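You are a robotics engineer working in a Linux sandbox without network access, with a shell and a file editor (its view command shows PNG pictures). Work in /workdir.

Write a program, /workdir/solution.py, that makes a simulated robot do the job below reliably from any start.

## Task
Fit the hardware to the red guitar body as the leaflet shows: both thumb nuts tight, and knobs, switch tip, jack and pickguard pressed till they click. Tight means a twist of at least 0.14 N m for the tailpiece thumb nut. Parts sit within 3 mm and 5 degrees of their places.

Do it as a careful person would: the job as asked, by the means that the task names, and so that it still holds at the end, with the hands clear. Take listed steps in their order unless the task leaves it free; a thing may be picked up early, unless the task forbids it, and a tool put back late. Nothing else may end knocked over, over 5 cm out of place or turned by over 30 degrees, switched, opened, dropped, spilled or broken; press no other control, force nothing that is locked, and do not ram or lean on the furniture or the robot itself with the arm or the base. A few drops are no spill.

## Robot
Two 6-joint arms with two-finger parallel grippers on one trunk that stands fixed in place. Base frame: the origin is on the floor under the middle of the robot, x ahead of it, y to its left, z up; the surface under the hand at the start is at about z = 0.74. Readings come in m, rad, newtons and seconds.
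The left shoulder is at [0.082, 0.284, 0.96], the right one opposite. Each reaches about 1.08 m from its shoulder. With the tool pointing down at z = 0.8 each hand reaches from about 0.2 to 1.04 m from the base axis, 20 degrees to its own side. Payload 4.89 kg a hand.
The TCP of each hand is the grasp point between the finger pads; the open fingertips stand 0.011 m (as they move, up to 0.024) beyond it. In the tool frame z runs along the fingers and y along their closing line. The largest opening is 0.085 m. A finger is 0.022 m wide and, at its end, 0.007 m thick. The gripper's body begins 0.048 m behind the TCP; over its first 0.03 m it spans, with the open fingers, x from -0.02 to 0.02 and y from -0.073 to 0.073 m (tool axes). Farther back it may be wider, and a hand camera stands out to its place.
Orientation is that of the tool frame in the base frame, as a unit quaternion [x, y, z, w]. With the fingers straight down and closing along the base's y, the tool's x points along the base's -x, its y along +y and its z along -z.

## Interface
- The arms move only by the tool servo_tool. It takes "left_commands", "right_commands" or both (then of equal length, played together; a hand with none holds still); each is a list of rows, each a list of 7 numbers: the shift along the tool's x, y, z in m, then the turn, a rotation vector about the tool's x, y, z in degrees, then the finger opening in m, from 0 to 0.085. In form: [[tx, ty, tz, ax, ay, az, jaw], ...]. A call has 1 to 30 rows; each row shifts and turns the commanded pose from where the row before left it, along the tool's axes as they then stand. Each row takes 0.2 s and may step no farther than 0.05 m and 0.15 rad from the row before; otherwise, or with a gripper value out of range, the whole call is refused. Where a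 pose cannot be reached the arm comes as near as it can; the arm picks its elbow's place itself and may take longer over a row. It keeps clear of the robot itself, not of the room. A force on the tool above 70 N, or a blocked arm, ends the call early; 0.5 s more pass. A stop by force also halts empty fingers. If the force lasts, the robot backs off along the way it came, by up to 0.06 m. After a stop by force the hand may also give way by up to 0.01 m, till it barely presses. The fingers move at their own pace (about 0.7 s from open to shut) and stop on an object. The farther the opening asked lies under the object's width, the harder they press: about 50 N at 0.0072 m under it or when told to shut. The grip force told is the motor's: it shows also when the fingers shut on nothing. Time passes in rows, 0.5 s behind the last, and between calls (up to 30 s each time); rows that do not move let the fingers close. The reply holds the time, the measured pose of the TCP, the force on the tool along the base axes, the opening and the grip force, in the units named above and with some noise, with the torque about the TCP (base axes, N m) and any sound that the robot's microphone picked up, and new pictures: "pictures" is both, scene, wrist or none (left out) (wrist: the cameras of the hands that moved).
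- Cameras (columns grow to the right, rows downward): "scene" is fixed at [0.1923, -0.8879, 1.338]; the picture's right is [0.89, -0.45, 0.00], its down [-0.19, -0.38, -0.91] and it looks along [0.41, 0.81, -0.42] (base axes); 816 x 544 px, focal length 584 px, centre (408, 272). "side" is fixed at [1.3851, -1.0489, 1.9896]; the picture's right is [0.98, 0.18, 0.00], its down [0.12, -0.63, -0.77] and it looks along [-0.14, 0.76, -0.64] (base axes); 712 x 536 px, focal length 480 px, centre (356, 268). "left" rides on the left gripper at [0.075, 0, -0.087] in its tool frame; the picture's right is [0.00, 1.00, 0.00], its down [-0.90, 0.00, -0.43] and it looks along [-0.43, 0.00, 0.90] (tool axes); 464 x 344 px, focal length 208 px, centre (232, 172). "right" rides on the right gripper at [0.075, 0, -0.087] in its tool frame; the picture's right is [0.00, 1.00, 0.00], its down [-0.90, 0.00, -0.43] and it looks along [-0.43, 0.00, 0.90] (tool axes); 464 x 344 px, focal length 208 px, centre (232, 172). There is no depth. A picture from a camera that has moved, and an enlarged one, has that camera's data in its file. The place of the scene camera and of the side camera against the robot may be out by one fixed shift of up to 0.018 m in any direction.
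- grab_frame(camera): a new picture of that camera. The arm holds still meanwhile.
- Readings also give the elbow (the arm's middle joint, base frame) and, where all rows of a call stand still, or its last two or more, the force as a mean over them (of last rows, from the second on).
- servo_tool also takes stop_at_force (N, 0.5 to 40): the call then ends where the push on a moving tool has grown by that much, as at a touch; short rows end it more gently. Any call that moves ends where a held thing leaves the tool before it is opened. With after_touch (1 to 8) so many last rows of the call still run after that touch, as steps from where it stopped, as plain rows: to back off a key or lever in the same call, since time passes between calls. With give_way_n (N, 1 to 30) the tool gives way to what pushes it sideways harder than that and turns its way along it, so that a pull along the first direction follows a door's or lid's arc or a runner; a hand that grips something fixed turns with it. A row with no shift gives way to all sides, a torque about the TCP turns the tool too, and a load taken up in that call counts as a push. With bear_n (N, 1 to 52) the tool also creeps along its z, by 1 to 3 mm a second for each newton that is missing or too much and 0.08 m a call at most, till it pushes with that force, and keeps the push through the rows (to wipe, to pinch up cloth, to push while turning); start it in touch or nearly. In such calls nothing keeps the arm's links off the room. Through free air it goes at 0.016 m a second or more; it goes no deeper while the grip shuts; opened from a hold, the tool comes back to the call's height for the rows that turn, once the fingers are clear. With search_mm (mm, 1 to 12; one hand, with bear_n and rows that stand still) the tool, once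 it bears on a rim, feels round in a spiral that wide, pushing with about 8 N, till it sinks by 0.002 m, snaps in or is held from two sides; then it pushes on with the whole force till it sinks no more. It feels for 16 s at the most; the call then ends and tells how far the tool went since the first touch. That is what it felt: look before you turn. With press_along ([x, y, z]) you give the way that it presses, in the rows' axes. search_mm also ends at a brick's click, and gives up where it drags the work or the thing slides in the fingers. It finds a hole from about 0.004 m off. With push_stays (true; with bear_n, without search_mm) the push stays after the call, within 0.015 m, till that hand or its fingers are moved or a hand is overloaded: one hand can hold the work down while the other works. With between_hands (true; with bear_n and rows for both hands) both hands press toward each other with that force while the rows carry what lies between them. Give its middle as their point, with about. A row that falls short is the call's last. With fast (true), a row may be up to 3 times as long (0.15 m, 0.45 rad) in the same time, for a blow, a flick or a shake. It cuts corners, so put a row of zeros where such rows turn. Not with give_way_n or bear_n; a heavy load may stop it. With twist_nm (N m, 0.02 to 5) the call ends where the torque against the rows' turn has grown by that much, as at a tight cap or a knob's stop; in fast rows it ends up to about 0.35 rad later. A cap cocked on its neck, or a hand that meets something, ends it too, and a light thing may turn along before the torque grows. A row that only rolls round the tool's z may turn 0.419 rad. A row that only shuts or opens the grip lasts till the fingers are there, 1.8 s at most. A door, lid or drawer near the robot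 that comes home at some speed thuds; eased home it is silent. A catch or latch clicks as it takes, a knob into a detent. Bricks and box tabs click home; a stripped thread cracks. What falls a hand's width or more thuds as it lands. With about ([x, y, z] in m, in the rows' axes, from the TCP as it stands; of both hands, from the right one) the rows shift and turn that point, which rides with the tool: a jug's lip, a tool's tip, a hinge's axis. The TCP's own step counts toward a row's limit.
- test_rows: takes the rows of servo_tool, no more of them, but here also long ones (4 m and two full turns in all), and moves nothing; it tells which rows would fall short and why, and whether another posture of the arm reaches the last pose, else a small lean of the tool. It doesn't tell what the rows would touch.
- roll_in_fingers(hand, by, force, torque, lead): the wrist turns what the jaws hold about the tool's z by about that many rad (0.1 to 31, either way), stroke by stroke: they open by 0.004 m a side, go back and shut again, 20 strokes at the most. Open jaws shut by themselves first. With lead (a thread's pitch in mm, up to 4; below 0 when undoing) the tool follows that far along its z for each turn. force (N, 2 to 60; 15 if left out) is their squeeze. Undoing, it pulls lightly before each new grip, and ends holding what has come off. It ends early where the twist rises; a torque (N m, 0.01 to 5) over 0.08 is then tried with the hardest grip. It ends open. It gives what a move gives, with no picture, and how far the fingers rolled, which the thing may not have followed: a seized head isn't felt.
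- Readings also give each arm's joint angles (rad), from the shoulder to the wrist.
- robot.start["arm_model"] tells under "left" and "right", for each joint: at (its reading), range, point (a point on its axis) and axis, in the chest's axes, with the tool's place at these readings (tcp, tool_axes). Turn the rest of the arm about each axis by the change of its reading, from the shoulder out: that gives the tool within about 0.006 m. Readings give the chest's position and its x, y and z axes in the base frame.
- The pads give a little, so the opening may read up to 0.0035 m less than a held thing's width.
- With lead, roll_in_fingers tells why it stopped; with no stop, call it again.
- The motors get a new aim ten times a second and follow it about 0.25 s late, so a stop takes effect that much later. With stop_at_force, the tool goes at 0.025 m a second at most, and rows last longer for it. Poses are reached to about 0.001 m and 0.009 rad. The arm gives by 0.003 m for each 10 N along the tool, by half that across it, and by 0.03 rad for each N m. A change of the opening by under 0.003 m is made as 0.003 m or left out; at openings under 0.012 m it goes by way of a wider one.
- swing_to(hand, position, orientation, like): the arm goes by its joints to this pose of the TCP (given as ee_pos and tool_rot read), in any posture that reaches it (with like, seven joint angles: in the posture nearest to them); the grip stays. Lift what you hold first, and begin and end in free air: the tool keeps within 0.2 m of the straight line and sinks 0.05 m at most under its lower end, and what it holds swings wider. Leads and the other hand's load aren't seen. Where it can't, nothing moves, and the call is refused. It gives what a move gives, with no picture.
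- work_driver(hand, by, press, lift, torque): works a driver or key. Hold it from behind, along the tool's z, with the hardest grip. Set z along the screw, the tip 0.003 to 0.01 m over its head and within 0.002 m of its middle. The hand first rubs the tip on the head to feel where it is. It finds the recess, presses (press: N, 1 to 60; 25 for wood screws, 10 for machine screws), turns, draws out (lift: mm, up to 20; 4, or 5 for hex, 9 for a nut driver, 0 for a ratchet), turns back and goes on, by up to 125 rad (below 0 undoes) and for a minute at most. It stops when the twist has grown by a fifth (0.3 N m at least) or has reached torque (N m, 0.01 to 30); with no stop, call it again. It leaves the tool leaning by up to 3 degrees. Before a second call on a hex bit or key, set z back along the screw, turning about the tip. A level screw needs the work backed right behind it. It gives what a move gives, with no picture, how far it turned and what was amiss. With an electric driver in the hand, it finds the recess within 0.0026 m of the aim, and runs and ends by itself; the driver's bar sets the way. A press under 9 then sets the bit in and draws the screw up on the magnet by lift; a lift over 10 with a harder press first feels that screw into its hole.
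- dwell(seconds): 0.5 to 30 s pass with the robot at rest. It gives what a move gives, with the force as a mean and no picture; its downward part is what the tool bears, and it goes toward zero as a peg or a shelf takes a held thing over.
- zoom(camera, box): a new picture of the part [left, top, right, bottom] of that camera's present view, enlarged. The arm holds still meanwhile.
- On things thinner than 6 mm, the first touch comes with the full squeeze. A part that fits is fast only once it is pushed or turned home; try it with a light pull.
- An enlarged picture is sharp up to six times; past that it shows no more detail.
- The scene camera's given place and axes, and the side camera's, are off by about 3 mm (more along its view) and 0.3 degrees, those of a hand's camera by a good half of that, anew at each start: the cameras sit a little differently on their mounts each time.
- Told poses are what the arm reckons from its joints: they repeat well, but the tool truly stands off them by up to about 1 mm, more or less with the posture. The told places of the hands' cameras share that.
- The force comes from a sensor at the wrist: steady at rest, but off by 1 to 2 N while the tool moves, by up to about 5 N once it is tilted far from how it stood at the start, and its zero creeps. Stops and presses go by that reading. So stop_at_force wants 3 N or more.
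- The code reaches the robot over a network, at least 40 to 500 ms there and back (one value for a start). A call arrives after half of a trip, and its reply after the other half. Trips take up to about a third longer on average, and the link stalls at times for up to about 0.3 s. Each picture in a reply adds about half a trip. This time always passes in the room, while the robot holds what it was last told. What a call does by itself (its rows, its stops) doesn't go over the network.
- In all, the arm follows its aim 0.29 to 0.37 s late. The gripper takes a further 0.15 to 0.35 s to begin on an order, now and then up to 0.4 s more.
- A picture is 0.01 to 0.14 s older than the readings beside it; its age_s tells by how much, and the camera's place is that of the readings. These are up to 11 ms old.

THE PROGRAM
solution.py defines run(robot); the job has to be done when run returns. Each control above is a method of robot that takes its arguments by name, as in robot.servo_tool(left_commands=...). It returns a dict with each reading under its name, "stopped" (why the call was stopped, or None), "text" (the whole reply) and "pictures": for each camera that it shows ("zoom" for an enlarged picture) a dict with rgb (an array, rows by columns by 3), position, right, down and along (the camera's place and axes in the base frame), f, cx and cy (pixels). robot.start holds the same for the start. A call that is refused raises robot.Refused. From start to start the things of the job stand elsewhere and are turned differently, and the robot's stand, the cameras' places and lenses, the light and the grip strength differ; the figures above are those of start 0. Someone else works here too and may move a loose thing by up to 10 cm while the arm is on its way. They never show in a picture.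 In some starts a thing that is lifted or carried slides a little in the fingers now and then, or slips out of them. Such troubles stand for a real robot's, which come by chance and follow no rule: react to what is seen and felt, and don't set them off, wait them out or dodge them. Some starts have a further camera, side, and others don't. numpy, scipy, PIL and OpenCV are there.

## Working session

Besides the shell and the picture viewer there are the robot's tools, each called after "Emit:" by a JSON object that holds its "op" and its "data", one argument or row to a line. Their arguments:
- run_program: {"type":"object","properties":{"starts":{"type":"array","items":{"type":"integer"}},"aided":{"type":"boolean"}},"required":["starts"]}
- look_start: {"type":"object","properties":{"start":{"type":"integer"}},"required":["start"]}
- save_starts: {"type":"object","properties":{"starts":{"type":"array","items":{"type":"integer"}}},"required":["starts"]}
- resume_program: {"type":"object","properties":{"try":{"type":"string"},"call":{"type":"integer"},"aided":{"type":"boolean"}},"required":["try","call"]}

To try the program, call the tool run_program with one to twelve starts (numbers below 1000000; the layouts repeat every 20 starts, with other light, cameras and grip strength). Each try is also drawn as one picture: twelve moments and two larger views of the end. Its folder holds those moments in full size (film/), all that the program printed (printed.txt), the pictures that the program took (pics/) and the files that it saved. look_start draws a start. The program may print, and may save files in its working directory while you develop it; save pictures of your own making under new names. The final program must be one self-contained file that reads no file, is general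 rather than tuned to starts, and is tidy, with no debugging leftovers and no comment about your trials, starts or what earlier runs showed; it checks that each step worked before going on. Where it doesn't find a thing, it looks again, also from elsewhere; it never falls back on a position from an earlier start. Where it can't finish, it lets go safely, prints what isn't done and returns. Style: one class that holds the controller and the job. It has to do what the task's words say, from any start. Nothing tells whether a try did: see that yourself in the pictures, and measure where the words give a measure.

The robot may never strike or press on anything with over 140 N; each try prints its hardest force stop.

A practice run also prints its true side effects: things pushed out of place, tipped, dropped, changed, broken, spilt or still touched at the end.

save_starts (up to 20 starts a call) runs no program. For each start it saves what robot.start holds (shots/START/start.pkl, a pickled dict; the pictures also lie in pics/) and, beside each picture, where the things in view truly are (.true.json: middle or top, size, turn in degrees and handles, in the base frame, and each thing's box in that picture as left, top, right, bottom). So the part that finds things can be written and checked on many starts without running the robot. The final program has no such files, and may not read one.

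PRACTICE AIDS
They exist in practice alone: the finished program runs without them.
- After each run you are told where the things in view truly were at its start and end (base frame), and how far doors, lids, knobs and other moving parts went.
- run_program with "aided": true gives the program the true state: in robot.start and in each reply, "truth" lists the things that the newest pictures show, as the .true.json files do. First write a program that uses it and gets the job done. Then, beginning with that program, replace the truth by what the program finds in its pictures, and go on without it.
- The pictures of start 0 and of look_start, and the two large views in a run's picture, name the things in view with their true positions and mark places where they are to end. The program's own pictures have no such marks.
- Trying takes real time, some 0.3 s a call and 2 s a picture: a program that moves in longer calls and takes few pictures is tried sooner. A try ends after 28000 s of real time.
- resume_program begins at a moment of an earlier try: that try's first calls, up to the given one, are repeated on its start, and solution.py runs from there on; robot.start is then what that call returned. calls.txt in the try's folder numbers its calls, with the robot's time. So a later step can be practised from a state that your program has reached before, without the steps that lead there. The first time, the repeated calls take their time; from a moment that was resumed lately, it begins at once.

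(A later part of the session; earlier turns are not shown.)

```bash
cd /workdir && cat src/c_parts.py src/d_robot.py
```

```text
# ---------------------------------------------------------------- the guitar and its hardware
# The body's axes: x toward the neck, y away from the control cavity, z = 0 on its face.

BOARD_LEVEL, TABLE_LEVEL = -38 * MM, -47 * MM
BOARD_OUTLINE = oblong(800, 320, at=(11, -20))
RESTS = np.array([326, -119])
FIXTURES = [(oblong(30, 29, at=(291, -45)), 13), *[(oblong(9, 25, at=RESTS + (x, 0)), 17) for x in (-16, 16)]]
BODY_OUTLINE = np.array([
    (-169, 0), (-165, -68), (-152, -102), (-130, -124), (-96, -130), (-48, -126), (0, -116), (48, -106),
    (136, -110), (156, -102), (161, -86), (143, -64), (146, -45), (172, -34), (174, -4), (172, 30),
    (186, 58), (189, 78), (160, 95), (132, 102), (88, 97), (48, 87), (24, 89), (-12, 102), (-52, 120),
    (-84, 125), (-112, 122), (-136, 110), (-156, 84), (-167, 52)], float)
GUARD_OUTLINE = np.array([
    (-59.5, 17.4), (-58.9, 10.8), (-55.1, 3.6), (-50.2, -2.1), (-43.8, -6.8), (-35.2, -11.2), (-25.9, -14.7),
    (-15.3, -18.0), (-5.2, -20.3), (8.1, -22.5), (25.5, -24.0), (39.1, -23.8), (47.1, -22.9), (55.2, -21.0),
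    (60.3, -17.7), (61.5, -13.8), (60.2, -7.2), (56.0, 4.4), (55.9, 14.8), (54.5, 19.2), (49.4, 22.3),
    (40.7, 23.8), (29.0, 24.4), (-2.5, 24.1), (-31.4, 24.6), (-45.1, 24.2), (-56.1, 22.0)])
STRINGS = (np.arange(6) - 2.5) * 10.22
SHAFTS, LEVER = (-45, -12, 21), 50


def body_drawing():
    pieces = [pocket(oblong(34.7, 84.6, 6.15, (x, 0))) for x in (-3.9, 86.2)]
    pieces += [pocket(oblong(114.5, 21.5, at=(-69.1, -89))), pocket(oblong(44, 51.9, at=(136.4, 0)), 3),
               mark(circle(16, (-142, -20)), 0), mark(circle(4.7, (44.2, -71.1)), 0),
               mark(circle(4.7, (104.3, -71.1)), 0)]
    for sign in (1, -1):
        post, stud = (-44, 37.05 * sign), (-88, 41.1 * sign)
        pieces += [mark(circle(16.4, post), 5.1), rod(3.7, 5.1, 14.7, post, sharp=()),
                   mark(circle(14.3, stud), 3.2), rod(5.9, 3.2, 21.3, stud, sharp=())]
    return pieces


def board_drawing():
    level = BOARD_LEVEL / MM
    return [mark(BOARD_OUTLINE, level)] + [block(outline, level, level + height) for outline, height in FIXTURES]


def stand_drawing(height):
    """The leaflet on its stand, about the middle of its lower edge, up to a height on the page."""
    page = block(oblong(420, height, at=(0, height / 2)), -0.5, 0, sharp=(1,))
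    if height < 297:
        page.edges = [tuple(column[1:] for column in page.edges[1])]
    return [placed(page, turn("x", 63), (0, 0, 3))]


def part_drawings():
    """Each kind of part upright about its middle, with its length along x."""
    case = oblong(84.6, 34.6, 6.8)
    pickup = [solid((-12.25, oblong(82, 32, 5.5)), (-10.9, case), (11.65, case), (12.25, oblong(83.4, 33.4, 6.2)),
                    sharp=(1, 3))] + [mark(circle(4.8, (x, 0)), 13.1) for x in STRINGS]
    bar = oblong(87, 13, 4)
    bridge = [solid((-6.5, bar), (1.4, bar), (2.4, oblong(85, 11, 3)), sharp=(0,))]
    bridge += [solid((2.4, oblong(9.05, 5.8, at=(x, 0))), (6.2, oblong(9.05, 0.3, at=(x, 0))), sharp=(0,))
               for x in STRINGS]
    bar = oblong(99.7, 17.5, 7.7)
    tailpiece = [solid((-5.8, bar), (3.8, bar), (5.7, oblong(96.5, 14.3, 6.1)), sharp=(0,))]
    guard = [block(GUARD_OUTLINE, 5.5, 8, sharp=(1,))]
    for sign in (1, -1):
        bridge += [mark(circle(4.15, (37.07 * sign, 0)), z, facing) for z, facing in ((2.4, 1), (-6.5, -1))]
        tailpiece += [mark(circle(6.45, (41.1 * sign, 0)), z, facing) for z, facing in ((5.7, 1), (-5.6, -1))]
        tailpiece += [placed(mark(circle(2.4, (x, 0), 8), 8.75), turn("x", 90 * sign)) for x in STRINGS]
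        peg = (30 * sign, 0)
        guard += [mark(circle(5.85, peg), 8.4), rod(9, -1, 5.5, peg, sharp=(0,)), rod(4.8, -8.5, -1, peg, sharp=())]
    nut = [lathed((-5.5, 19.7), (-4.75, 21.2), (4.75, 21.2), (5.5, 19.7)),
           mark(circle(6.55), 5.5), mark(circle(6.55), -5.5, -1)]
    jack = [rod(15.75, -13.5, 4.35, sharp=(0,)), lathed((4.35, 32), (6.5, 32), (7.5, 19), sharp=(0,)),
            rod(17.1, 7.5, 13.45, sides=6), mark(circle(6.15), 13.45)]
    plate = [block(oblong(113.6, 20.4), -15.3, -1.5, sharp=(0,)), block(oblong(131.8, 29.4, 12.9), -1.5, 0, sharp=(1,)),
             rod(9.85, 0, 6.35, (LEVER, 0), sharp=(1,)), rod(3.1, 6.35, 14.7, (LEVER, 0), sharp=(1,))]
    plate += [rod(5.7, 2, 14, (x, 0), sharp=(1,)) for x in SHAFTS]
    knob = [lathed((-8, 21.15), (-3.3, 22.3), (6.6, 20.15), (8, 17.15)), mark(circle(6.2), -8, -1)]
    tip = [lathed((-7.85, 10.45), (-5.65, 11.8), (4.9, 11.8), (7.85, 6.15)), mark(circle(3.55), -7.85, -1)]
    plug = [rod(14.3, -14, 13), rod(12.5, -19, -14), rod(6.3, -49, -19, sharp=()), rod(7, 13, 22, sharp=())]
    return {"black pickup": pickup, "cream pickup": pickup, "bridge": bridge, "tailpiece": tailpiece,
            "thumb nut": nut, "jack": jack, "control plate": plate, "knob": knob, "switch tip": tip,
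            "pickguard": guard, "patch plug": plug}


def pinch(rotation, middle, width, span, length=0.0, step=0.0, cost=0.0):
    """Where the pads may close on a part: along the y of these axes, about middle.

    They meet it between the heights in span, over length along x; the second
    pad's place lies higher than the first's by step.
    """
    patch = lattice((-length / 2, 0, span[0]), (length / 2, 0, span[1]), 2.0)
    return SimpleNamespace(pose=frame(np.array(middle) * MM, rotation), width=width * MM, cost=cost,
                           patches=[(patch + sign * step / 2 * UP) * MM for sign in (1, -1)],
                           offsets=(0,) if length else (0, 3, -3, 6, -6))


def bar_pinches(width, span, places, thickness=None):
    """Across a bar's sides and, for one that lies on its side, across its top and bottom."""
    pinches = [pinch(np.eye(3), (x, 0, 0), width, span, 24, cost=abs(x) / 25) for x in places]
    if thickness:
        low, high = thickness
        pinches += [pinch(turn("x", 90), (x, 0, (low + high) / 2), high - low, (2 - width / 2, width / 2 - 2), 24,
                          cost=2 + abs(x) / 25) for x in places]
    return pinches


def round_pinches(width, span, cost=0.0):
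    return [pinch(turn("z", around), (0, 0, 0), width, span, cost=cost) for around in range(0, 180, 15)]


def guard_pinches():
    """Across the pickguard's long edges, also askew, since one of them mostly rests on the table."""
    pinches = []
    for x, skew in itertools.product((-28, -20, -10, 0, 12, 25), range(-40, 41, 5)):
        curved = np.interp(min(x + 11, 30), *GUARD_OUTLINE[1:12].T)
        width, lean = 24.3 - curved, np.radians(skew)
        pinches.append(pinch(turn("x", skew), (x, (24.3 + curved) / 2, 6.75),
                             width * np.cos(lean) + 2.5 * abs(np.sin(lean)), (-1, 1), 16,
                             width * np.sin(lean), abs(x - 10) / 25 + abs(skew) / 6))
    return pinches


def grip_table(pinches, skin):
    """All tool poses, in the part's axes, in which the pads get a fair bite on it."""
    rows = []
    for spot in pinches:
        tip, boxes = fingertip_reach(spot.width), hand_boxes(spot.width + 1.6 * MM)[:7]
        for lean, side in itertools.product(range(0, 360, 15), (0, 180)):
            axes = turn("y", lean) @ turn("z", side)
            patches = [patch @ axes for patch in spot.patches]
            nearest = max(patch[:, 2].min() for patch in patches)
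            shifts = np.array([(x * MM, 0, nearest + depth * MM - tip) for x in spot.offsets
                               for depth in (2, 2.7, 3.5, 4.5, 5.5, 7, 9, 12)])
            inside = [patch - shifts[:, None] for patch in patches]
            bites = np.min([np.minimum(np.minimum(tip - p[..., 2], 0.012 - np.abs(p[..., 0])),
                                       p[..., 2] - tip + 0.036).max(axis=1) for p in inside], axis=0)
            points = place(inverse(spot.pose), skin) @ axes
            points = points[(np.abs(points[:, 1]) > spot.width / 2 + 0.8 * MM) | (points[:, 2] < nearest - 0.03)]
            local = (points[::3] - shifts[:, None])[:, :, None]
            struck = ((local > boxes[:, 0]) & (local < boxes[:, 1])).all(axis=3).any(axis=(1, 2))
            for shift, bite in zip(shifts[~struck], bites[~struck]):
                if bite > 1.5 * MM:
                    rows.append((spot.pose @ frame(axes @ shift, axes), spot.width,
                                 spot.cost + 12 * MM / min(bite, 9 * MM) + abs(shift[0]) / 0.02))
    return SimpleNamespace(**dict(zip(("pose", "width", "cost"), map(np.array, zip(*rows)))))


def bar_attitudes(rolls, pitches, step, period):
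    return np.array([turn("z", yaw) @ turn("y", pitch) @ turn("x", roll)
                     for roll, pitch, yaw in itertools.product(rolls, pitches, np.arange(0, period, step))])


def round_attitudes(count, spins=(0,)):
    return np.array([aligning(UP, axis) @ turn("z", around)
                     for axis in [UP, -UP, *sphere_points(count)] for around in spins])


def unlike(kind, one, other):
    """Whether two attitudes of a part differ clearly, its symmetries aside."""
    if kind.round:
        return all(angle(one @ same[:, 2], other[:, 2]) > 20 for same in kind.turns)
    return all(np.trace((one @ same).T @ other) < 1 + 2 * np.cos(np.radians(20)) for same in kind.turns)


def shape_of(name, drawing, spacing=1.0, **traits):
    """All that is needed to look for a thing in pictures."""
    model = edge_model(drawing, spacing)
    corners = np.vstack([shape.corners for shape in model.solids.values()])
    radius = np.linalg.norm(corners, axis=1).max()
    shown = visible_edges(model, np.array([0.2, 0.2, 1]) * (0.25 + 3 * radius))
    traits = {"turns": [np.eye(3)], "round": False, "corners": corners, **traits}
    return SimpleNamespace(name=name, drawing=drawing, model=model, radius=radius, outlines={},
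                           edge_length=model.length[shown].sum(), **traits)


def catalogue():
    """The kinds of loose thing.

    colour bounds hue, saturation and value; turns are a part's symmetries; rolls
    are the ways a long part mostly lies; entry is the way from the first touch
    to the seat; steady is the lean (degrees) from which it falls back upright.
    """
    half = [np.eye(3), turn("z", 180)]
    white, places = ((0, 0, 0.62), (360, 0.25, 1)), (0, 10, -10, 20, -20)
    pickup = dict(pinches=bar_pinches(34.3, (-10, 11.5), (0, 12, -12, 22, -22), (-12.25, 13)), turns=half,
                  rolls=(0, 90, 180), entry=14.5)
    hexagon = [pinch(turn("z", around), (0, 0, 0), 14.8, (8, 13.4), 6) for around in (0, 60, 120)]
    kinds = {
        "black pickup": dict(colour=((0, 0, 0), (360, 1, 0.42)), **pickup),
        "cream pickup": dict(colour=((15, 0.06, 0.55), (90, 0.5, 1)), **pickup),
        "bridge": dict(pinches=bar_pinches(13, (-6, 1.5), places, (-6.5, 6.3)), turns=half, rolls=(0, 90, 180),
                       entry=9.6, colour=((0, 0, 0), (360, 0.8, 1))),
        "tailpiece": dict(pinches=bar_pinches(17.6, (-5, 3.7), places, (-5.5, 5.5)), turns=half, rolls=(0, 90),
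                          entry=18, upright_bias=0.14),
        "thumb nut": dict(pinches=round_pinches(21, (-4.7, 4.7)), turns=[np.eye(3), turn("x", 180)], round=True,
                          entry=7, upright_bias=0),
        "jack": dict(pinches=hexagon + round_pinches(32, (4.4, 6.4), 2) + round_pinches(15.7, (-13, 0), 2),
                     round=True, entry=18, clicks=True, steady=10),
        "control plate": dict(pinches=bar_pinches(29.2, (-1.5, 0), (0, 15, -15, 30, -30), (-15.3, 15)),
                              rolls=(0, 25, -25, 72, -72, 135, -135), entry=14, steady=20),
        "knob": dict(pinches=round_pinches(22, (-7, 4)), round=True, entry=12, clicks=True,
                     colour=((24, 0.42, 0.45), (56, 1, 1))),
        "switch tip": dict(pinches=round_pinches(11.8, (-5.6, 4.9)), round=True, entry=9, clicks=True, steady=10,
                           colour=white),
        "pickguard": dict(pinches=guard_pinches(), rolls=(0, 16, -16, 32, -32, 50, -50, 180), entry=7.5, clicks=True,
                          colour=white),
        "patch plug": dict(pinches=[], round=True, colour=((0, 0.45, 0.2), (360, 1, 1)), upright_bias=0)}
    defaults = dict(clicks=False, steady=30, upright_bias=0.05, colour=((0, 0, 0), (360, 0.55, 1)))
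    for name, drawing in part_drawings().items():
        kind = kinds[name] = shape_of(name, drawing, **{**defaults, **kinds[name]})
        kind.skin = skin_of(kind.model)
        kind.press_points = [(x, 0, kind.corners[:, 2].max()) for x in ((0.03, -0.03) if name == "pickguard" else (0,))]
        kind.grips = grip_table(kind.pinches, kind.skin) if kind.pinches else None
        if name == "patch plug":
            kind.likely = kind.possible = bar_attitudes((90,), (0,), 4, 360)
        elif kind.round:
            kind.likely, kind.possible = round_attitudes(60), round_attitudes(300, (0, 20, 40)[:1 + 2 * (name == "jack")])
        else:
            kind.likely = bar_attitudes(kind.rolls, (0,), 4, 360 // len(kind.turns))
            kind.possible = bar_attitudes(range(0, 360, 15), (0, 11, -11, 22, -22), 3, 360 // len(kind.turns))
        kind.upright = kind.possible[kind.possible[:, 2, 2] > kind.possible[:, 2, 2].max() - 1e-4]
    return kinds


def leaflet():
    """The steps in their order: the kind of part and its seat, in the body's axes."""
    across, plate = turn("z", 90), np.array([-69.1, -89, 1.5])
    seats = [("black pickup", (-3.9, 0, -2.6), across), ("cream pickup", (86.2, 0, -2.6), across),
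             ("bridge", (-44, 0, 11.8), across), ("tailpiece", (-88, 0, 9), across),
             ("thumb nut", (-88, 41.1, 20), None), ("thumb nut", (-88, -41.1, 20), None),
             ("jack", (-142, -20, -4.5), None), ("control plate", plate, None)]
    seats += [("knob", plate + (x, 0, 10), None) for x in SHAFTS]
    seats += [("switch tip", plate + (LEVER, 0, 13.5), None), ("pickguard", (74.25, -71.1, 1), None)]
    return [(name, frame(np.array(position) * MM, rotation)) for name, position, rotation in seats]


class GuitarJob:
    """Controls both arms and does the job. A step that goes wrong raises RuntimeError and is tried anew."""

    def __init__(self, robot):
        self.robot = robot
        self.state = dict(robot.start)
        self.jaw = dict.fromkeys(HANDS, OPEN)
        self.held = dict.fromkeys(HANDS)
        self.mount = {hand: inverse(self.tool(hand)) @ self.camera_pose(robot.start["pictures"][hand])
                      for hand in HANDS}
        self.lens = {hand: robot.start["pictures"][hand] for hand in HANDS}
        self.correction = {hand: np.eye(4) for hand in HANDS}
        self.kinds = catalogue()
        self.steps = [SimpleNamespace(kind=self.kinds[name], seat=seat, fitted=None, detours=0)
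                      for name, seat in leaflet()]
        self.loose, self.mistaken, self.failed_grips = [], [], []
        self.body = self.bench = self.terrain = None
        self.body_skin = skin_of(edge_model(body_drawing()))
        self.slab = convex(lattice((-0.2, -0.14, -0.04), (0.2, 0.14, -0.001), 1.0))
        self.clutter = {}
        self.calibrated = dict.fromkeys(HANDS, False)
        self.body_doubted, self.lost_at = False, np.zeros(3)
        self.surveys = dict.fromkeys(HANDS, 0)
        self.reachable = {}

    # ------------------------------------------------------------ the arms

    def call(self, control, **arguments):
        try:
            reply = getattr(self.robot, control)(**arguments)
        except self.robot.Refused as refusal:
            raise RuntimeError(f"{control} was refused: {refusal}") from refusal
        self.state.update(reply)
        return reply

    def tool(self, hand):
        return frame(self.state[hand + "_ee_pos"], Rotation.from_quat(self.state[hand + "_tool_rot"]).as_matrix())

    def opening(self, hand):
        return float(np.clip(self.state[hand + "_opening"], 0, OPEN))

    def shoulder(self, hand):
        return self.forward(hand, self.robot.start["arm_model"][hand]["at"])[1][0]

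    def forward(self, hand, joints):
        """The tool's pose at these joint angles, and a point on each joint's axis with its direction."""
        arm = self.robot.start["arm_model"][hand]
        link = frame(self.state["chest position"], np.transpose(self.state["chest axes"]))
        points, axes = [], []
        for point, axis, change in zip(np.array(arm["point"]), np.array(arm["axis"]), np.subtract(joints, arm["at"])):
            points.append(place(link, point))
            axes.append(link[:3, :3] @ axis)
            rotation = spin(axis * change)
            link = link @ frame(point - rotation @ point, rotation)
        return link @ frame(arm["tcp"], np.transpose(arm["tool_axes"])), np.array(points), np.array(axes)

    def solve(self, hand, goal):
        """Joint angles for a tool pose, well inside their ranges and away from singular postures, or None."""
        arm = self.robot.start["arm_model"][hand]
        low, high = np.transpose(arm["range"])
        joints = np.array(arm["at"])
        pose, points, axes = self.forward(hand, joints)
        if np.linalg.norm(goal[:3, 3] - 0.24 * goal[:3, 2] - points[0]) > 1.03:
            return None
        x = pose[:3, :3].T @ aligning(goal[:3, 2], pose[:3, 2]) @ goal[:3, 0]
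        joints[6] += np.arctan2(x[1], x[0]) * np.sign(axes[6] @ pose[:3, 2])
        for _ in range(20):
            pose, points, axes = self.forward(hand, joints)
            error = np.r_[goal[:3, 3] - pose[:3, 3], 0.3 * rotvec(goal[:3, :3] @ pose[:3, :3].T)]
            if np.linalg.norm(error) < 0.3 * MM:
                joints[6] = (joints[6] + np.pi) % (2 * np.pi) - np.pi
                inside = np.all((high == low) | ((joints > low + 0.15) & (joints < high - 0.15)))
                return joints if inside and joints[3] > 0.25 and 0.45 < joints[5] < np.pi - 0.45 else None
            jacobian = np.c_[np.cross(axes, pose[:3, 3] - points), 0.3 * axes].T
            step = jacobian.T @ np.linalg.solve(jacobian @ jacobian.T + 1e-5 * np.eye(6), error)
            joints = joints + step * min(1, 0.5 / np.abs(step).max())
            joints[3] = max(joints[3], 0.1)
        return None

    def servo(self, hand, poses, rest=0, **options):
        """Runs the tool through poses, one a row, and then rests; stops early where a call is stopped."""
        path = [self.tool(hand)] + list(poses)
        steps = [inverse(a) @ b for a, b in zip(path, path[1:])] + [np.eye(4)] * rest
        rows = [[*step[:3, 3].tolist(), *np.degrees(rotvec(step[:3, :3])).tolist(), float(self.jaw[hand])]
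                for step in steps]
        for first in range(0, len(rows), 30):
            reply = self.call("servo_tool", **{hand + "_commands": rows[first:first + 30]}, **options)
            if reply["stopped"]:
                break
        return reply

    @staticmethod
    def line(start, goal, pace):
        """Poses along the straight way to the goal, at most pace apart."""
        shift, turned = goal[:3, 3] - start[:3, 3], rotvec(goal[:3, :3] @ start[:3, :3].T)
        count = int(max(np.linalg.norm(shift) / pace, np.linalg.norm(turned) / 0.13)) + 1
        return [frame(start[:3, 3] + share * shift, spin(share * turned) @ start[:3, :3])
                for share in np.arange(1, count + 1) / count]

    def go(self, hand, poses, rest=1):
        """Moves through free air and makes sure that the tool got there."""
        reply = self.servo(hand, poses, rest)
        if reply["stopped"]:
            raise RuntimeError(f"the {hand} hand was stopped: {reply['stopped']}")
        if self.missed(hand, poses[-1]) > 6 * MM:
            self.servo(hand, self.line(self.tool(hand), poses[-1], 0.02), 2)
            if self.missed(hand, poses[-1]) > 6 * MM:
                raise RuntimeError(f"the {hand} hand fell short of its goal")

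    def missed(self, hand, goal):
        error = inverse(self.tool(hand)) @ goal
        return np.linalg.norm(error[:3, 3]) + 0.05 * np.linalg.norm(rotvec(error[:3, :3]))

    def glide(self, hand, goal, pace=0.02):
        self.go(hand, self.line(self.tool(hand), goal, pace))

    def settle(self, hand, goal):
        """Brings the tool exactly to a nearby goal."""
        for _ in range(4):
            self.go(hand, self.line(self.tool(hand), goal, 0.01), rest=3)
            if self.missed(hand, goal) < 0.25 * MM:
                break

    def feel(self, hand, goal, force, pace=1 * MM):
        """Creeps toward the goal and tells whether a touch ended the move."""
        reply = self.servo(hand, self.line(self.tool(hand), goal, pace), rest=1, stop_at_force=force)
        return bool(reply["stopped"])

    def set_jaw(self, hand, opening):
        self.jaw[hand] = float(np.clip(opening, 0, OPEN))
        self.servo(hand, [], rest=3)

    def travel(self, hand, goal, margin=12 * MM):
        """Goes to the goal over everything on the way, no higher than need be."""
        start, joints = self.tool(hand), np.array(self.state[hand + "_joint angles"])
        target = self.solve(hand, goal)
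        if target is None:
            raise RuntimeError(f"the {hand} hand cannot reach its goal")
        shift = goal[:3, 3] - start[:3, 3]
        count = int(max(np.linalg.norm(shift) / 0.04, np.abs(target - joints).max() / 0.13)) + 1
        while True:
            path = [frame(start[:3, 3] + share * shift, self.forward(hand, joints + share * (target - joints))[0][:3, :3])
                    for share in np.arange(1, count) / count] + [goal]
            if max(np.linalg.norm(rotvec(a[:3, :3].T @ b[:3, :3])) for a, b in zip([start] + path, path)) < 0.145:
                break
            count += 1 + count // 5
        probes = np.array([pose for a, b in zip([start] + path, path) for pose in self.line(a, b, 0.01)])
        lack = margin - self.room_on_way(hand, probes)
        if lack.max() > 0:
            level = (probes[:, 2, 3] + lack).max()
            first, *across = [shifted(pose, max(level - pose[2, 3], 0) * UP) for pose in [start] + path]
            path = self.line(start, first, 0.025) + across + self.line(across[-1], goal, 0.025)
        self.go(hand, path, rest=2)

    def park(self, hand):
        """Takes the empty hand up and out to its own side."""
        goal = frame((0.42, 0.56 * SIDE[hand], self.bench[2, 3] + 0.25), pointing_down())
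        if self.missed(hand, goal) > 0.02:
            self.travel(hand, goal, 0.04)

    def use(self, hand):
        self.park(HANDS[1 - HANDS.index(hand)])

    # ------------------------------------------------------------ the hand cameras

    @staticmethod
    def camera_pose(picture):
        axes = np.c_[picture["right"], picture["down"], picture["along"]]
        return frame(picture["position"], Rotation.from_matrix(axes).as_matrix())

    def camera(self, hand, tool):
        """The hand's camera at a tool pose, without a picture."""
        lens = self.lens[hand]
        return SimpleNamespace(pose=tool @ self.mount[hand] @ self.correction[hand], f=lens["f"],
                               centre=np.array([lens["cx"], lens["cy"]]), size=np.array(lens["rgb"].shape[1::-1]))

    def zoom(self, hand, box):
        picture = self.call("zoom", camera=hand, box=[int(round(side)) for side in box])["pictures"]["zoom"]
        told = self.camera_pose(picture)
        tool = told @ inverse(self.mount[hand])
        blockers = [moved(tool, convex(lattice(low, high, 1.0))) for low, high in hand_boxes(self.opening(hand))[:7]]
        return SimpleNamespace(rgb=picture["rgb"], pose=told @ self.correction[hand], f=picture["f"],
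                               centre=np.array([picture["cx"], picture["cy"]]), tool=tool, hand=hand,
                               blockers=blockers, blurred={}, edges=None)

    def zoom_on(self, hand, points, border=6 * MM):
        """An enlarged picture that takes in these points, with a border round them."""
        camera = self.camera(hand, self.tool(hand))
        pixels = project(camera, points).clip(0, camera.size)
        low, high = pixels.min(axis=0), pixels.max(axis=0)
        extent = high - low + 2 * border * camera.f / np.linalg.norm(np.mean(points, axis=0) - camera.pose[:3, 3])
        half = camera.size / 2 * np.clip((extent / camera.size).max(), 1 / 6, 1)
        middle = ((low + high) / 2).clip(half, camera.size - half)
        return self.zoom(hand, np.r_[middle - half, middle + half])

    def calibrate(self, hand):
        """Finds how the camera sits on its mount from where it sees the open finger pads."""
        back = inverse(self.mount[hand] @ self.correction[hand])
        pads = edge_model([placed(pad, back[:3, :3], back[:3, 3] / MM) for pad in pad_drawing()])
        camera = self.camera(hand, self.tool(hand))
        views = [self.zoom_on(hand, place(camera.pose, shape.corners), 4 * MM) for shape in pads.solids.values()]
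        for view in views:
            view.pose, view.blockers = np.eye(4), []
        prior = (np.eye(4), np.eye(3), (2, 2, 2, 0.12, 0.12, 0.12))
        seeds = [frame((x * MM, y * MM, 0)) for x, y in ((0, 0), (2.5, 0), (-2.5, 0), (0, 2.5), (0, -2.5))]
        fits = [self.fit(pads, seed, views, (2.5, 1.6, 1, 0.6, 0.4, 0.25), prior) for seed in seeds]
        scores = [self.agreement(pads, pose, views)[0] for pose in fits]
        if max(scores) > 0.55:
            self.correction[hand] = self.correction[hand] @ inverse(fits[int(np.argmax(scores))])
        return max(scores) > 0.55
```

```bash
cd /workdir && cat src/e_fit.py src/f_find.py
```

```text
    # ------------------------------------------------------------ fitting models to pictures

    @staticmethod
    def smoothed(view, step):
        if step not in view.blurred:
            view.blurred[step] = cv2.GaussianBlur(view.rgb.astype(np.float32), (0, 0), 0.75 * step)
        return view.blurred[step]

    @staticmethod
    def edges_in(view, model, pose):
        """Indices of the model's edge points that lie in the picture and show."""
        back = inverse(pose)
        blockers = [moved(back, shape) for shape in view.blockers]
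        index = visible_edges(model, place(back, view.pose[:3, 3]), blockers)
        pixels = project(view, place(pose, model.points[index]))
        return index[((pixels > 3) & (pixels < np.array(view.rgb.shape[1::-1]) - 3)).all(axis=1)]

    def match_edges(self, view, model, pose, index, reach):
        """Looks across each model edge, as far as reach, for the picture's edge.

        Gives the points, their gaps to the edges found (m), the gaps' gradients
        with respect to the points, and how clear each edge is (0 to 1).
        """
        points = place(pose, model.points[index])
        local = place(inverse(view.pose), points)
        pixels = project(view, points)
        along = unit(project(view, points + 1e-4 * model.tangents[index] @ pose[:3, :3].T) - pixels)
        across = along[:, ::-1] * [1, -1]
        grain = local[:, 2] / view.f
        span = max(reach / np.median(grain), 2.0)
        step = int(2 ** np.clip(np.round(np.log2(span / 7)), 0, 3))
        offsets = np.arange(-np.ceil(span / step) - 2, np.ceil(span / step) + 3) * step
        line = pixels[:, None] + offsets[:, None] * across[:, None]
        image = self.smoothed(view, step)
        profile = sum(sample(image, line + k * step * along[:, None]) for k in (-1.5, 0, 1.5)) / 3
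        light = np.linalg.norm(profile[:, 1:-1], axis=2)
        slope = np.linalg.norm(profile[:, 2:] - profile[:, :-2], axis=2) / np.sqrt(0.25 + light / 300)
        left, middle, right = slope[:, :-2], slope[:, 1:-1], slope[:, 2:]
        clear = np.where((middle >= left) & (middle > right), middle ** 2 / (middle ** 2 + 14 ** 2), 0)
        bias = np.exp(-1.5 * (offsets[2:-2] / span) ** 2) * (middle + 1) ** 0.15
        best = np.arange(len(points)), (clear * bias).argmax(axis=1)
        bend = np.minimum(left[best] - 2 * middle[best] + right[best], -1e-6)
        found = offsets[2:-2][best[1]] + step * np.clip(0.5 * (left[best] - right[best]) / bend, -0.5, 0.5)
        gradient = np.c_[across, -(across * local[:, :2]).sum(axis=1) / local[:, 2]] @ view.pose[:3, :3].T
        return SimpleNamespace(points=points, gap=found * grain, gradient=gradient, clear=clear[best],
                               length=model.length[index], grain=grain)

    @staticmethod
    def normal_equations(match, jacobian, reach):
        """Robust least squares terms; each 4 mm of edge counts as one reading."""
        noise = 0.3 * reach + 0.3 * match.grain
        weight = match.clear * match.length / (4 * MM) / noise ** 2 / (1 + (match.gap / noise) ** 2) ** 1.5
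        return jacobian.T @ (jacobian * weight[:, None]), jacobian.T @ (weight * match.gap)

    def fit(self, model, pose, views, reaches=(2.5, 1.6, 1.0, 0.6, 0.4), prior=None):
        """Refines a pose by the pictures' edges.

        prior is (pose, axes, spreads): the expected pose, and its spread in three
        shifts (mm) and three turns (degrees) about those axes.
        """
        expected, axes, spreads = prior or (pose, np.eye(3), (8, 8, 8, 20, 20, 20))
        scaled = np.kron(np.eye(2), axes.T) / (np.array(spreads) * np.repeat([MM, np.pi / 180], 3))[:, None]
        stiffness = scaled.T @ scaled
        for reach in reaches:
            shown = [self.edges_in(view, model, pose) for view in views]
            for _ in range(3):
                error = np.r_[expected[:3, 3] - pose[:3, 3], rotvec(expected[:3, :3] @ pose[:3, :3].T)]
                lhs, rhs = stiffness.copy(), stiffness @ error
                for view, index in zip(views, shown):
                    if len(index):
                        match = self.match_edges(view, model, pose, index, reach * MM)
                        jacobian = np.c_[match.gradient, np.cross(match.points - pose[:3, 3], match.gradient)]
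                        a, b = self.normal_equations(match, jacobian, reach * MM)
                        lhs, rhs = lhs + a, rhs + b
                change = 1.3 * np.linalg.solve(lhs, rhs)
                pose = frame(pose[:3, 3] + change[:3], spin(change[3:]) @ pose[:3, :3])
        return pose

    def agreement(self, model, pose, views):
        """The share of the model's visible edges that the pictures confirm, and their length per view."""
        confirmed = total = 0.0
        for view in views:
            index = self.edges_in(view, model, pose)
            if len(index):
                match = self.match_edges(view, model, pose, index, 0.5 * MM)
                near = np.exp(-0.5 * (match.gap / (0.2 * MM + 0.55 * match.grain)) ** 2)
                confirmed += (match.length * match.clear * near).sum()
                total += match.length.sum()
        return confirmed / max(total, 1e-9), total / len(views)


    # ------------------------------------------------------------ searching pictures

    def edge_pixels(self, view):
        """The picture's edges: their pixels, their directions and how clear they are."""
        image = self.smoothed(view, 1)
        dx, dy = (cv2.Sobel(image, cv2.CV_32F, *order) / 4 for order in ((1, 0), (0, 1)))
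        xx, xy, yy = (dx * dx).sum(axis=2), (dx * dy).sum(axis=2), (dy * dy).sum(axis=2)
        slope = np.sqrt((xx + yy) / (0.25 + np.linalg.norm(image, axis=2) / 300))
        heading = np.arctan2(2 * xy, xx - yy) / 2
        across = np.dstack([np.cos(heading), np.sin(heading)])
        pixels = np.indices(slope.shape)[::-1].transpose(1, 2, 0) + 0.5
        ridge = (slope > 8) & (slope >= sample(slope, pixels + across)) & (slope > sample(slope, pixels - across))
        return pixels[ridge], across[ridge][:, ::-1] * [1, -1], slope[ridge] ** 2 / (slope[ridge] ** 2 + 14 ** 2)

    def chart(self, views, middle, half, grain):
        """Lays pictures taken from one place out on the level square round middle.

        The chart has the colours, and a layer of edge evidence for each of eight directions.
        """
        size = int(2 * half / grain)
        corner = middle[:2] - half
        ground = corner + (np.indices((size, size)).transpose(1, 2, 0) + 0.5) * grain
        ground = np.dstack([ground, np.full((size, size), middle[2])])
        layers, rgb = np.zeros((8, size, size), np.float32), np.zeros((size, size, 3), np.float32)
        seen = np.zeros((size, size), bool)
        for view in views:
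            pixels = project(view, ground)
            inside = ((pixels > 0) & (pixels < view.rgb.shape[1::-1])).all(axis=2)
            rgb[inside] = sample(self.smoothed(view, 1), pixels)[inside]
            seen |= inside
            pixels, along, clear = view.edges = view.edges or self.edge_pixels(view)
            points = on_level(view, pixels, middle[2])[:, :2]
            cells = np.floor((points - corner) / grain).astype(int)
            layer = direction_layer(on_level(view, pixels + along, middle[2])[:, :2] - points)
            inside = ((cells >= 0) & (cells < size)).all(axis=1)
            np.maximum.at(layers, (layer[inside], *cells[inside].T), clear[inside])
        layers = np.max([share * ndimage.maximum_filter(layers, (1, width, width))
                         for share, width in ((1, 1), (0.85, 3), (0.45, 5))], axis=0)
        layers = np.maximum(layers, 0.75 * ndimage.maximum_filter1d(layers, 3, axis=0, mode="wrap"))
        layers = np.where(seen, (layers - 0.4 * layers.mean(axis=0)) * 1.15, 0.2).clip(0, 1)
        return SimpleNamespace(views=views, eye=views[0].pose[:3, 3], level=middle[2], corner=corner, grain=grain,
                               layers=np.rint(LEVELS * layers).astype(np.uint8), rgb=rgb, seen=seen)

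    @staticmethod
    def outlines(kind, sights):
        """For each direction of sight, in the part's axes, evenly spread points of the edges that show."""
        nearest = (sights @ SIGHTS.T).argmax(axis=1)
        for k in set(nearest) - set(kind.outlines):
            index = visible_edges(kind.model, (0.25 + 3 * kind.radius) * SIGHTS[k])
            run = np.cumsum(kind.model.length[index])
            kind.outlines[k] = index[np.searchsorted(run, (np.arange(PROBES) + 0.5) / PROBES * run[-1])]
        return np.array([kind.outlines[k] for k in nearest])

    def match_outlines(self, kind, chart, rotations, centres):
        """Edge evidence for the part in each attitude, at each shift within a window round its centre."""
        index = self.outlines(kind, np.einsum("nij,ni->nj", rotations, unit(chart.eye - centres)))
        rays = kind.model.points[index] @ rotations.transpose(0, 2, 1) + (centres - chart.eye)[:, None]
        tangents = kind.model.tangents[index] @ rotations.transpose(0, 2, 1)
        layer = direction_layer(tangents[..., :2] - rays[..., :2] * tangents[..., 2:] / rays[..., 2:])
        points = chart.eye[:2] + rays[..., :2] * (chart.level - chart.eye[2]) / rays[..., 2:]
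        cells = np.floor((points - chart.corner) / chart.grain).astype(int) - WINDOW // 2
        windows = np.lib.stride_tricks.sliding_window_view(chart.layers, (WINDOW, WINDOW), axis=(1, 2))
        cells = cells.clip(0, windows.shape[1] - 1)
        total = np.zeros((len(rotations), WINDOW, WINDOW), np.uint8)
        for k in range(PROBES):
            total += windows[layer[:, k], cells[:, k, 0], cells[:, k, 1]]
        return total / np.float32(LEVELS * PROBES)

    def best_matches(self, kind, charts, spot, rotations, count=1):
        """The best few (evidence, pose) of a part that rests on the spot's level, in the window round it."""
        centres = spot - (rotations[:, 2] @ kind.corners.T).min(axis=1)[:, None] * UP
        evidence = 0
        for done, chart in enumerate(charts):
            evidence = evidence + self.match_outlines(kind, chart, rotations, centres)
            peaks = evidence.reshape(len(rotations), -1).max(axis=1)
            keep = np.argsort(-peaks)[:max(len(peaks) // 4, 12 * count)]
            evidence, rotations, centres = evidence[keep], rotations[keep], centres[keep]
        matches = []
        for grid, rotation, centre in zip(evidence / len(charts), rotations, centres):
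            if len(matches) < count and all(unlike(kind, rotation, pose[:3, :3]) for _, pose in matches):
                shift = (np.array(np.unravel_index(grid.argmax(), grid.shape)) - WINDOW // 2) * charts[0].grain
                matches.append((grid.max(), frame(centre + np.r_[shift, 0], rotation)))
        return matches

    def floors(self, point, radius):
        """The levels on which a part at this place may rest."""
        heights = self.terrain.ground[self.cells(point + radius * SIGHTS[::5])]
        levels, counts = np.unique(heights.round(3), return_counts=True)
        return levels[counts > 2]

    @staticmethod
    def shows(view, point):
        pixel = project(view, point)
        return bool(((pixel > 0) & (pixel < view.rgb.shape[1::-1])).all())

    def has_colour(self, kind, pose, views):
        """Whether the part's main body shows in its kind's colour."""
        shape = kind.model.solids[0]
        corners = shape.corners[np.linspace(0, len(shape.corners) - 1, 24).astype(int)]
        points = place(pose, shape.centre + 0.65 * (corners - shape.centre))
        colours = [sample(self.smoothed(view, 1), project(view, point)[None, None])[0, 0]
                   for view in views for point in points if self.shows(view, point)]
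        return bool(colours) and bool(coloured(np.median(colours, axis=0)[None, None], *kind.colour)[0, 0])

    def footing(self, kind, pose):
        """How far the part floats over the ground, and how far its middle overhangs the points it rests on."""
        points = place(pose, kind.skin)
        gaps = points[:, 2] - self.terrain.ground[self.cells(points)]
        gap = np.partition(gaps, 3)[3]
        contacts = cv2.convexHull((points[gaps < gap + 1.2 * MM, :2] / MM).astype(np.float32))
        return gap, max(-cv2.pointPolygonTest(contacts, tuple(pose[:2, 3] / MM), True), 0) * MM

    def rate(self, kind, pose, views):
        """Weighs a pose by the edges that it explains and by how likely a part is to lie so."""
        share, length = self.agreement(kind.model, pose, views)
        length *= len(views) / len({view.pose[:3, 3].round(2).tobytes() for view in views})
        gap, overhang = self.footing(kind, pose)
        doubt = min(max(abs(gap) - 2.5 * MM, 0) / 0.03, 0.15) + min(overhang / 0.04, 0.1)
        doubt += kind.upright_bias * min(1 - pose[2, 2], 1.5)
        return SimpleNamespace(pose=pose, share=share, gap=gap, overhang=overhang, views=views,
                               rating=(share - 0.3) * length / kind.edge_length - doubt)

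    def best_stations(self, stations, point):
        """The numbers of the nearest three places from which a picture shows the point."""
        showing = [k for k, views in enumerate(stations) if any(self.shows(view, point) for view in views)]
        return sorted(showing, key=lambda k: np.linalg.norm(stations[k][0].pose[:3, 3] - point))[:3]

    def identify(self, kind, stations, point):
        """The pose that suits the pictures best for a part of this kind near the point, with its rating."""
        stations = [[view for view in stations[k]
                     if any(self.shows(view, point + kind.radius * sight) for sight in SIGHTS[::10])]
                    for k in self.best_stations(stations, point)]
        charts = [self.chart(views, point, kind.radius + 0.03, 0.8 * MM) for views in stations]
        views, seeds = sum(stations, []), []
        for rotations, count in ((kind.upright, 1), (kind.likely, 2), (kind.possible, 4)):
            matches = [match for level in self.floors(point, kind.radius)
                       for match in self.best_matches(kind, charts, np.r_[point[:2], level], rotations, count)]
            seeds += [pose for _, pose in sorted(matches, key=lambda match: -match[0])[:count]]
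        poses = [self.fit(kind.model, seed, views, (2.5, 1.5, 0.9, 0.6), (seed, np.eye(3), (6, 6, 2, 5, 5, 10)))
                 for seed in seeds]
        rated = [self.rate(kind, pose, views) for pose in poses]
        best = max(rated, key=lambda one: one.rating)
        best.all = rated
        best.kind, best.credible = kind, best.share > 0.44 and self.has_colour(kind, best.pose, views)
        return best

    def candidates(self, kind, stations, matches, tried):
        """Yields the vacant places not tried yet that look like this kind of part, the likeliest first."""
        mistaken = [point for other, point in self.mistaken if other is kind]
        for evidence, pose in sorted(matches, key=lambda match: -match[0]):
            point = pose[:3, 3]
            if (evidence > 0.4 and all(np.linalg.norm(point - other) > 0.016 for other in tried + mistaken)
                    and self.is_vacant(kind, pose, 10 * MM)
                    and self.has_colour(kind, pose, sum((stations[k] for k in self.best_stations(stations, point)), []))):
                tried.append(point)
                yield point

    def is_vacant(self, kind, pose, tolerance):
        """Whether a part could lie so without cutting deeply into anything on the map."""
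        points = place(pose, kind.skin)
        cells = self.cells(points)
        depth = np.maximum(self.terrain.things[cells] - 2 * MM, self.terrain.ground[cells] - tolerance) - points[:, 2]
        return (depth > 0).mean() < 0.2

    def find_parts(self, stations, low, high, lowest_rating):
        """Looks for all things that are missing from the list of loose ones in a stretch of the table (bench axes)."""
        spots = place(self.bench, at_height(lattice(low, high, 0.04), BOARD_LEVEL + 0.008))
        middle = (spots.min(axis=0) + spots.max(axis=0)) / 2
        charts = [self.chart(views, middle, np.abs(spots - middle).max() + 0.1, 1.3 * MM) for views in stations]
        self.map_terrain()
        spots = [(spot, self.best_stations(stations, spot)) for spot in spots
                 if self.terrain.near[self.cells(spot)] < self.bench[2, 3] + 0.03]
        spots = [(spot, [charts[k] for k in chosen]) for spot, chosen in spots
                 if chosen and any(self.has_edges(charts[k], spot) for k in chosen)]
        matches = {kind.name: [match for spot, chosen in spots for level in self.floors(spot, 0.02)
                               for match in self.best_matches(kind, chosen, np.r_[spot[:2], level], kind.likely)]
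                   for kind in self.kinds.values() if self.missing(kind)}
        found, tried = [], {name: [] for name in matches}
        for extra, least in ((2, 0.25), (4, lowest_rating)):
            for kind in filter(self.missing, self.kinds.values()):
                points = self.candidates(kind, stations, matches[kind.name], tried[kind.name])
                found += [self.identify(kind, stations, point)
                          for point in itertools.islice(points, self.missing(kind) + extra)]
            for one in sorted(found, key=lambda one: -(one.share + one.rating + 0.3 * one.kind.edge_length)):
                if (one.credible and one.rating > least and self.missing(one.kind)
                        and self.is_vacant(one.kind, one.pose, 6 * MM)):
                    self.loose.append(SimpleNamespace(kind=one.kind, pose=one.pose, seen=one, unconfirmed=True))
                    self.map_terrain()
        self.found = found
        return charts

    @staticmethod
    def has_edges(chart, spot):
        row, column = ((spot[:2] - chart.corner) / chart.grain).astype(int)
        return (chart.layers[:, row - 28:row + 28, column - 28:column + 28] >= LEVELS - 1).sum() > 20

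    def missing(self, kind):
        """How many of this kind are neither fitted nor in a hand nor known to lie about."""
        wanted = sum(step.kind is kind and step.fitted is None for step in self.steps) if kind.grips else 8
        return max(wanted - sum(part.kind is kind for part in [*self.loose, *filter(None, self.held.values())]), 0)

    def find_cords(self, charts):
        """Points on the patch cords: the strong colours that all charts show on the bare table."""
        votes = np.array([ndimage.binary_dilation(sum(coloured(chart.rgb, (low, 0.55, 0.2), (high, 1, 1))
                                                      for low, high in ((0, 8), (44, 360))), iterations=2)
                          for chart in charts])
        cells = np.argwhere(votes.sum(axis=0) >= np.maximum(np.sum([chart.seen for chart in charts], axis=0), 2))
        points = at_height(charts[0].corner + (cells + 0.5) * charts[0].grain, self.bench[2, 3] + TABLE_LEVEL + 5 * MM)
        return points[self.terrain.far[self.cells(points)] < points[:, 2] + 0.012]

    def find_large(self, kind, views, spots, rotations):
        """The pose of a large thing that stands at one of the spots, and the share of its edges that are seen."""
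        middle = (spots.min(axis=0) + spots.max(axis=0)) / 2
        charts = [self.chart([view], middle, np.abs(spots - middle).max() + 0.3, 2.2 * MM) for view in views]
        matches = [match for spot in spots for match in self.best_matches(kind, charts, spot, rotations)]
        poses = [self.fit(kind.model, pose, views, (8, 5, 3, 2, 1.2), (pose, np.eye(3), (20, 20, 8, 0.2, 0.2, 5)))
                 for _, pose in sorted(matches, key=lambda match: -match[0])[:4]]
        return max(((pose, self.agreement(kind.model, pose, views)[0]) for pose in poses), key=lambda one: one[1])

    def find_body(self, views):
        """Finds the body at the largest red patch of the pictures; tells whether it is there."""
        middle = np.array([0.75, 0, TABLE_HEIGHT - TABLE_LEVEL])
        chart = self.chart(views, middle, 0.5, 4 * MM)
        red = coloured(chart.rgb, (0, 0.6, 0.3), (14, 1, 1)) | coloured(chart.rgb, (345, 0.6, 0.3), (360, 1, 1))
        labels, count = ndimage.label(ndimage.binary_opening(red, iterations=3))
        if not count:
            return False
        centre = np.argwhere(labels == 1 + np.bincount(labels[labels > 0] - 1).argmax()).mean(axis=0)
        spots = at_height(chart.corner + centre * chart.grain + lattice((-0.06, -0.06), (0.06, 0.06), 0.06), middle[2])
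        body = shape_of("body", body_drawing(), 2.0, corners=np.zeros((1, 3)))
        pose, share = self.find_large(body, views, spots, bar_attitudes((0,), (0,), 1.5, 360))
        self.body_share = share
        if share > 0.4:
            self.body = pose
        return share > 0.4

    def find_stand(self, views):
        """Finds the leaflet's stand behind the board and returns points all over it, or None."""
        spots = place(self.bench, at_height(lattice((-0.13, 0.2), (0.13, 0.32), 0.065), TABLE_LEVEL + 3 * MM))
        rotations = np.array([self.bench[:3, :3] @ turn("z", yaw) for yaw in range(-35, 36)])
        pose, share = self.find_large(shape_of("stand", stand_drawing(110), 4.0), views, spots, rotations)
        self.stand_share, self.stand = share, pose
        if share < 0.35:
            return None
        ground = lattice((-0.213, -0.003), (0.213, 0.195), 2.5 * MM)
        return place(pose, np.c_[ground, np.minimum(0.012 + ground[:, 1] * np.tan(np.radians(63)), 0.27)])
```

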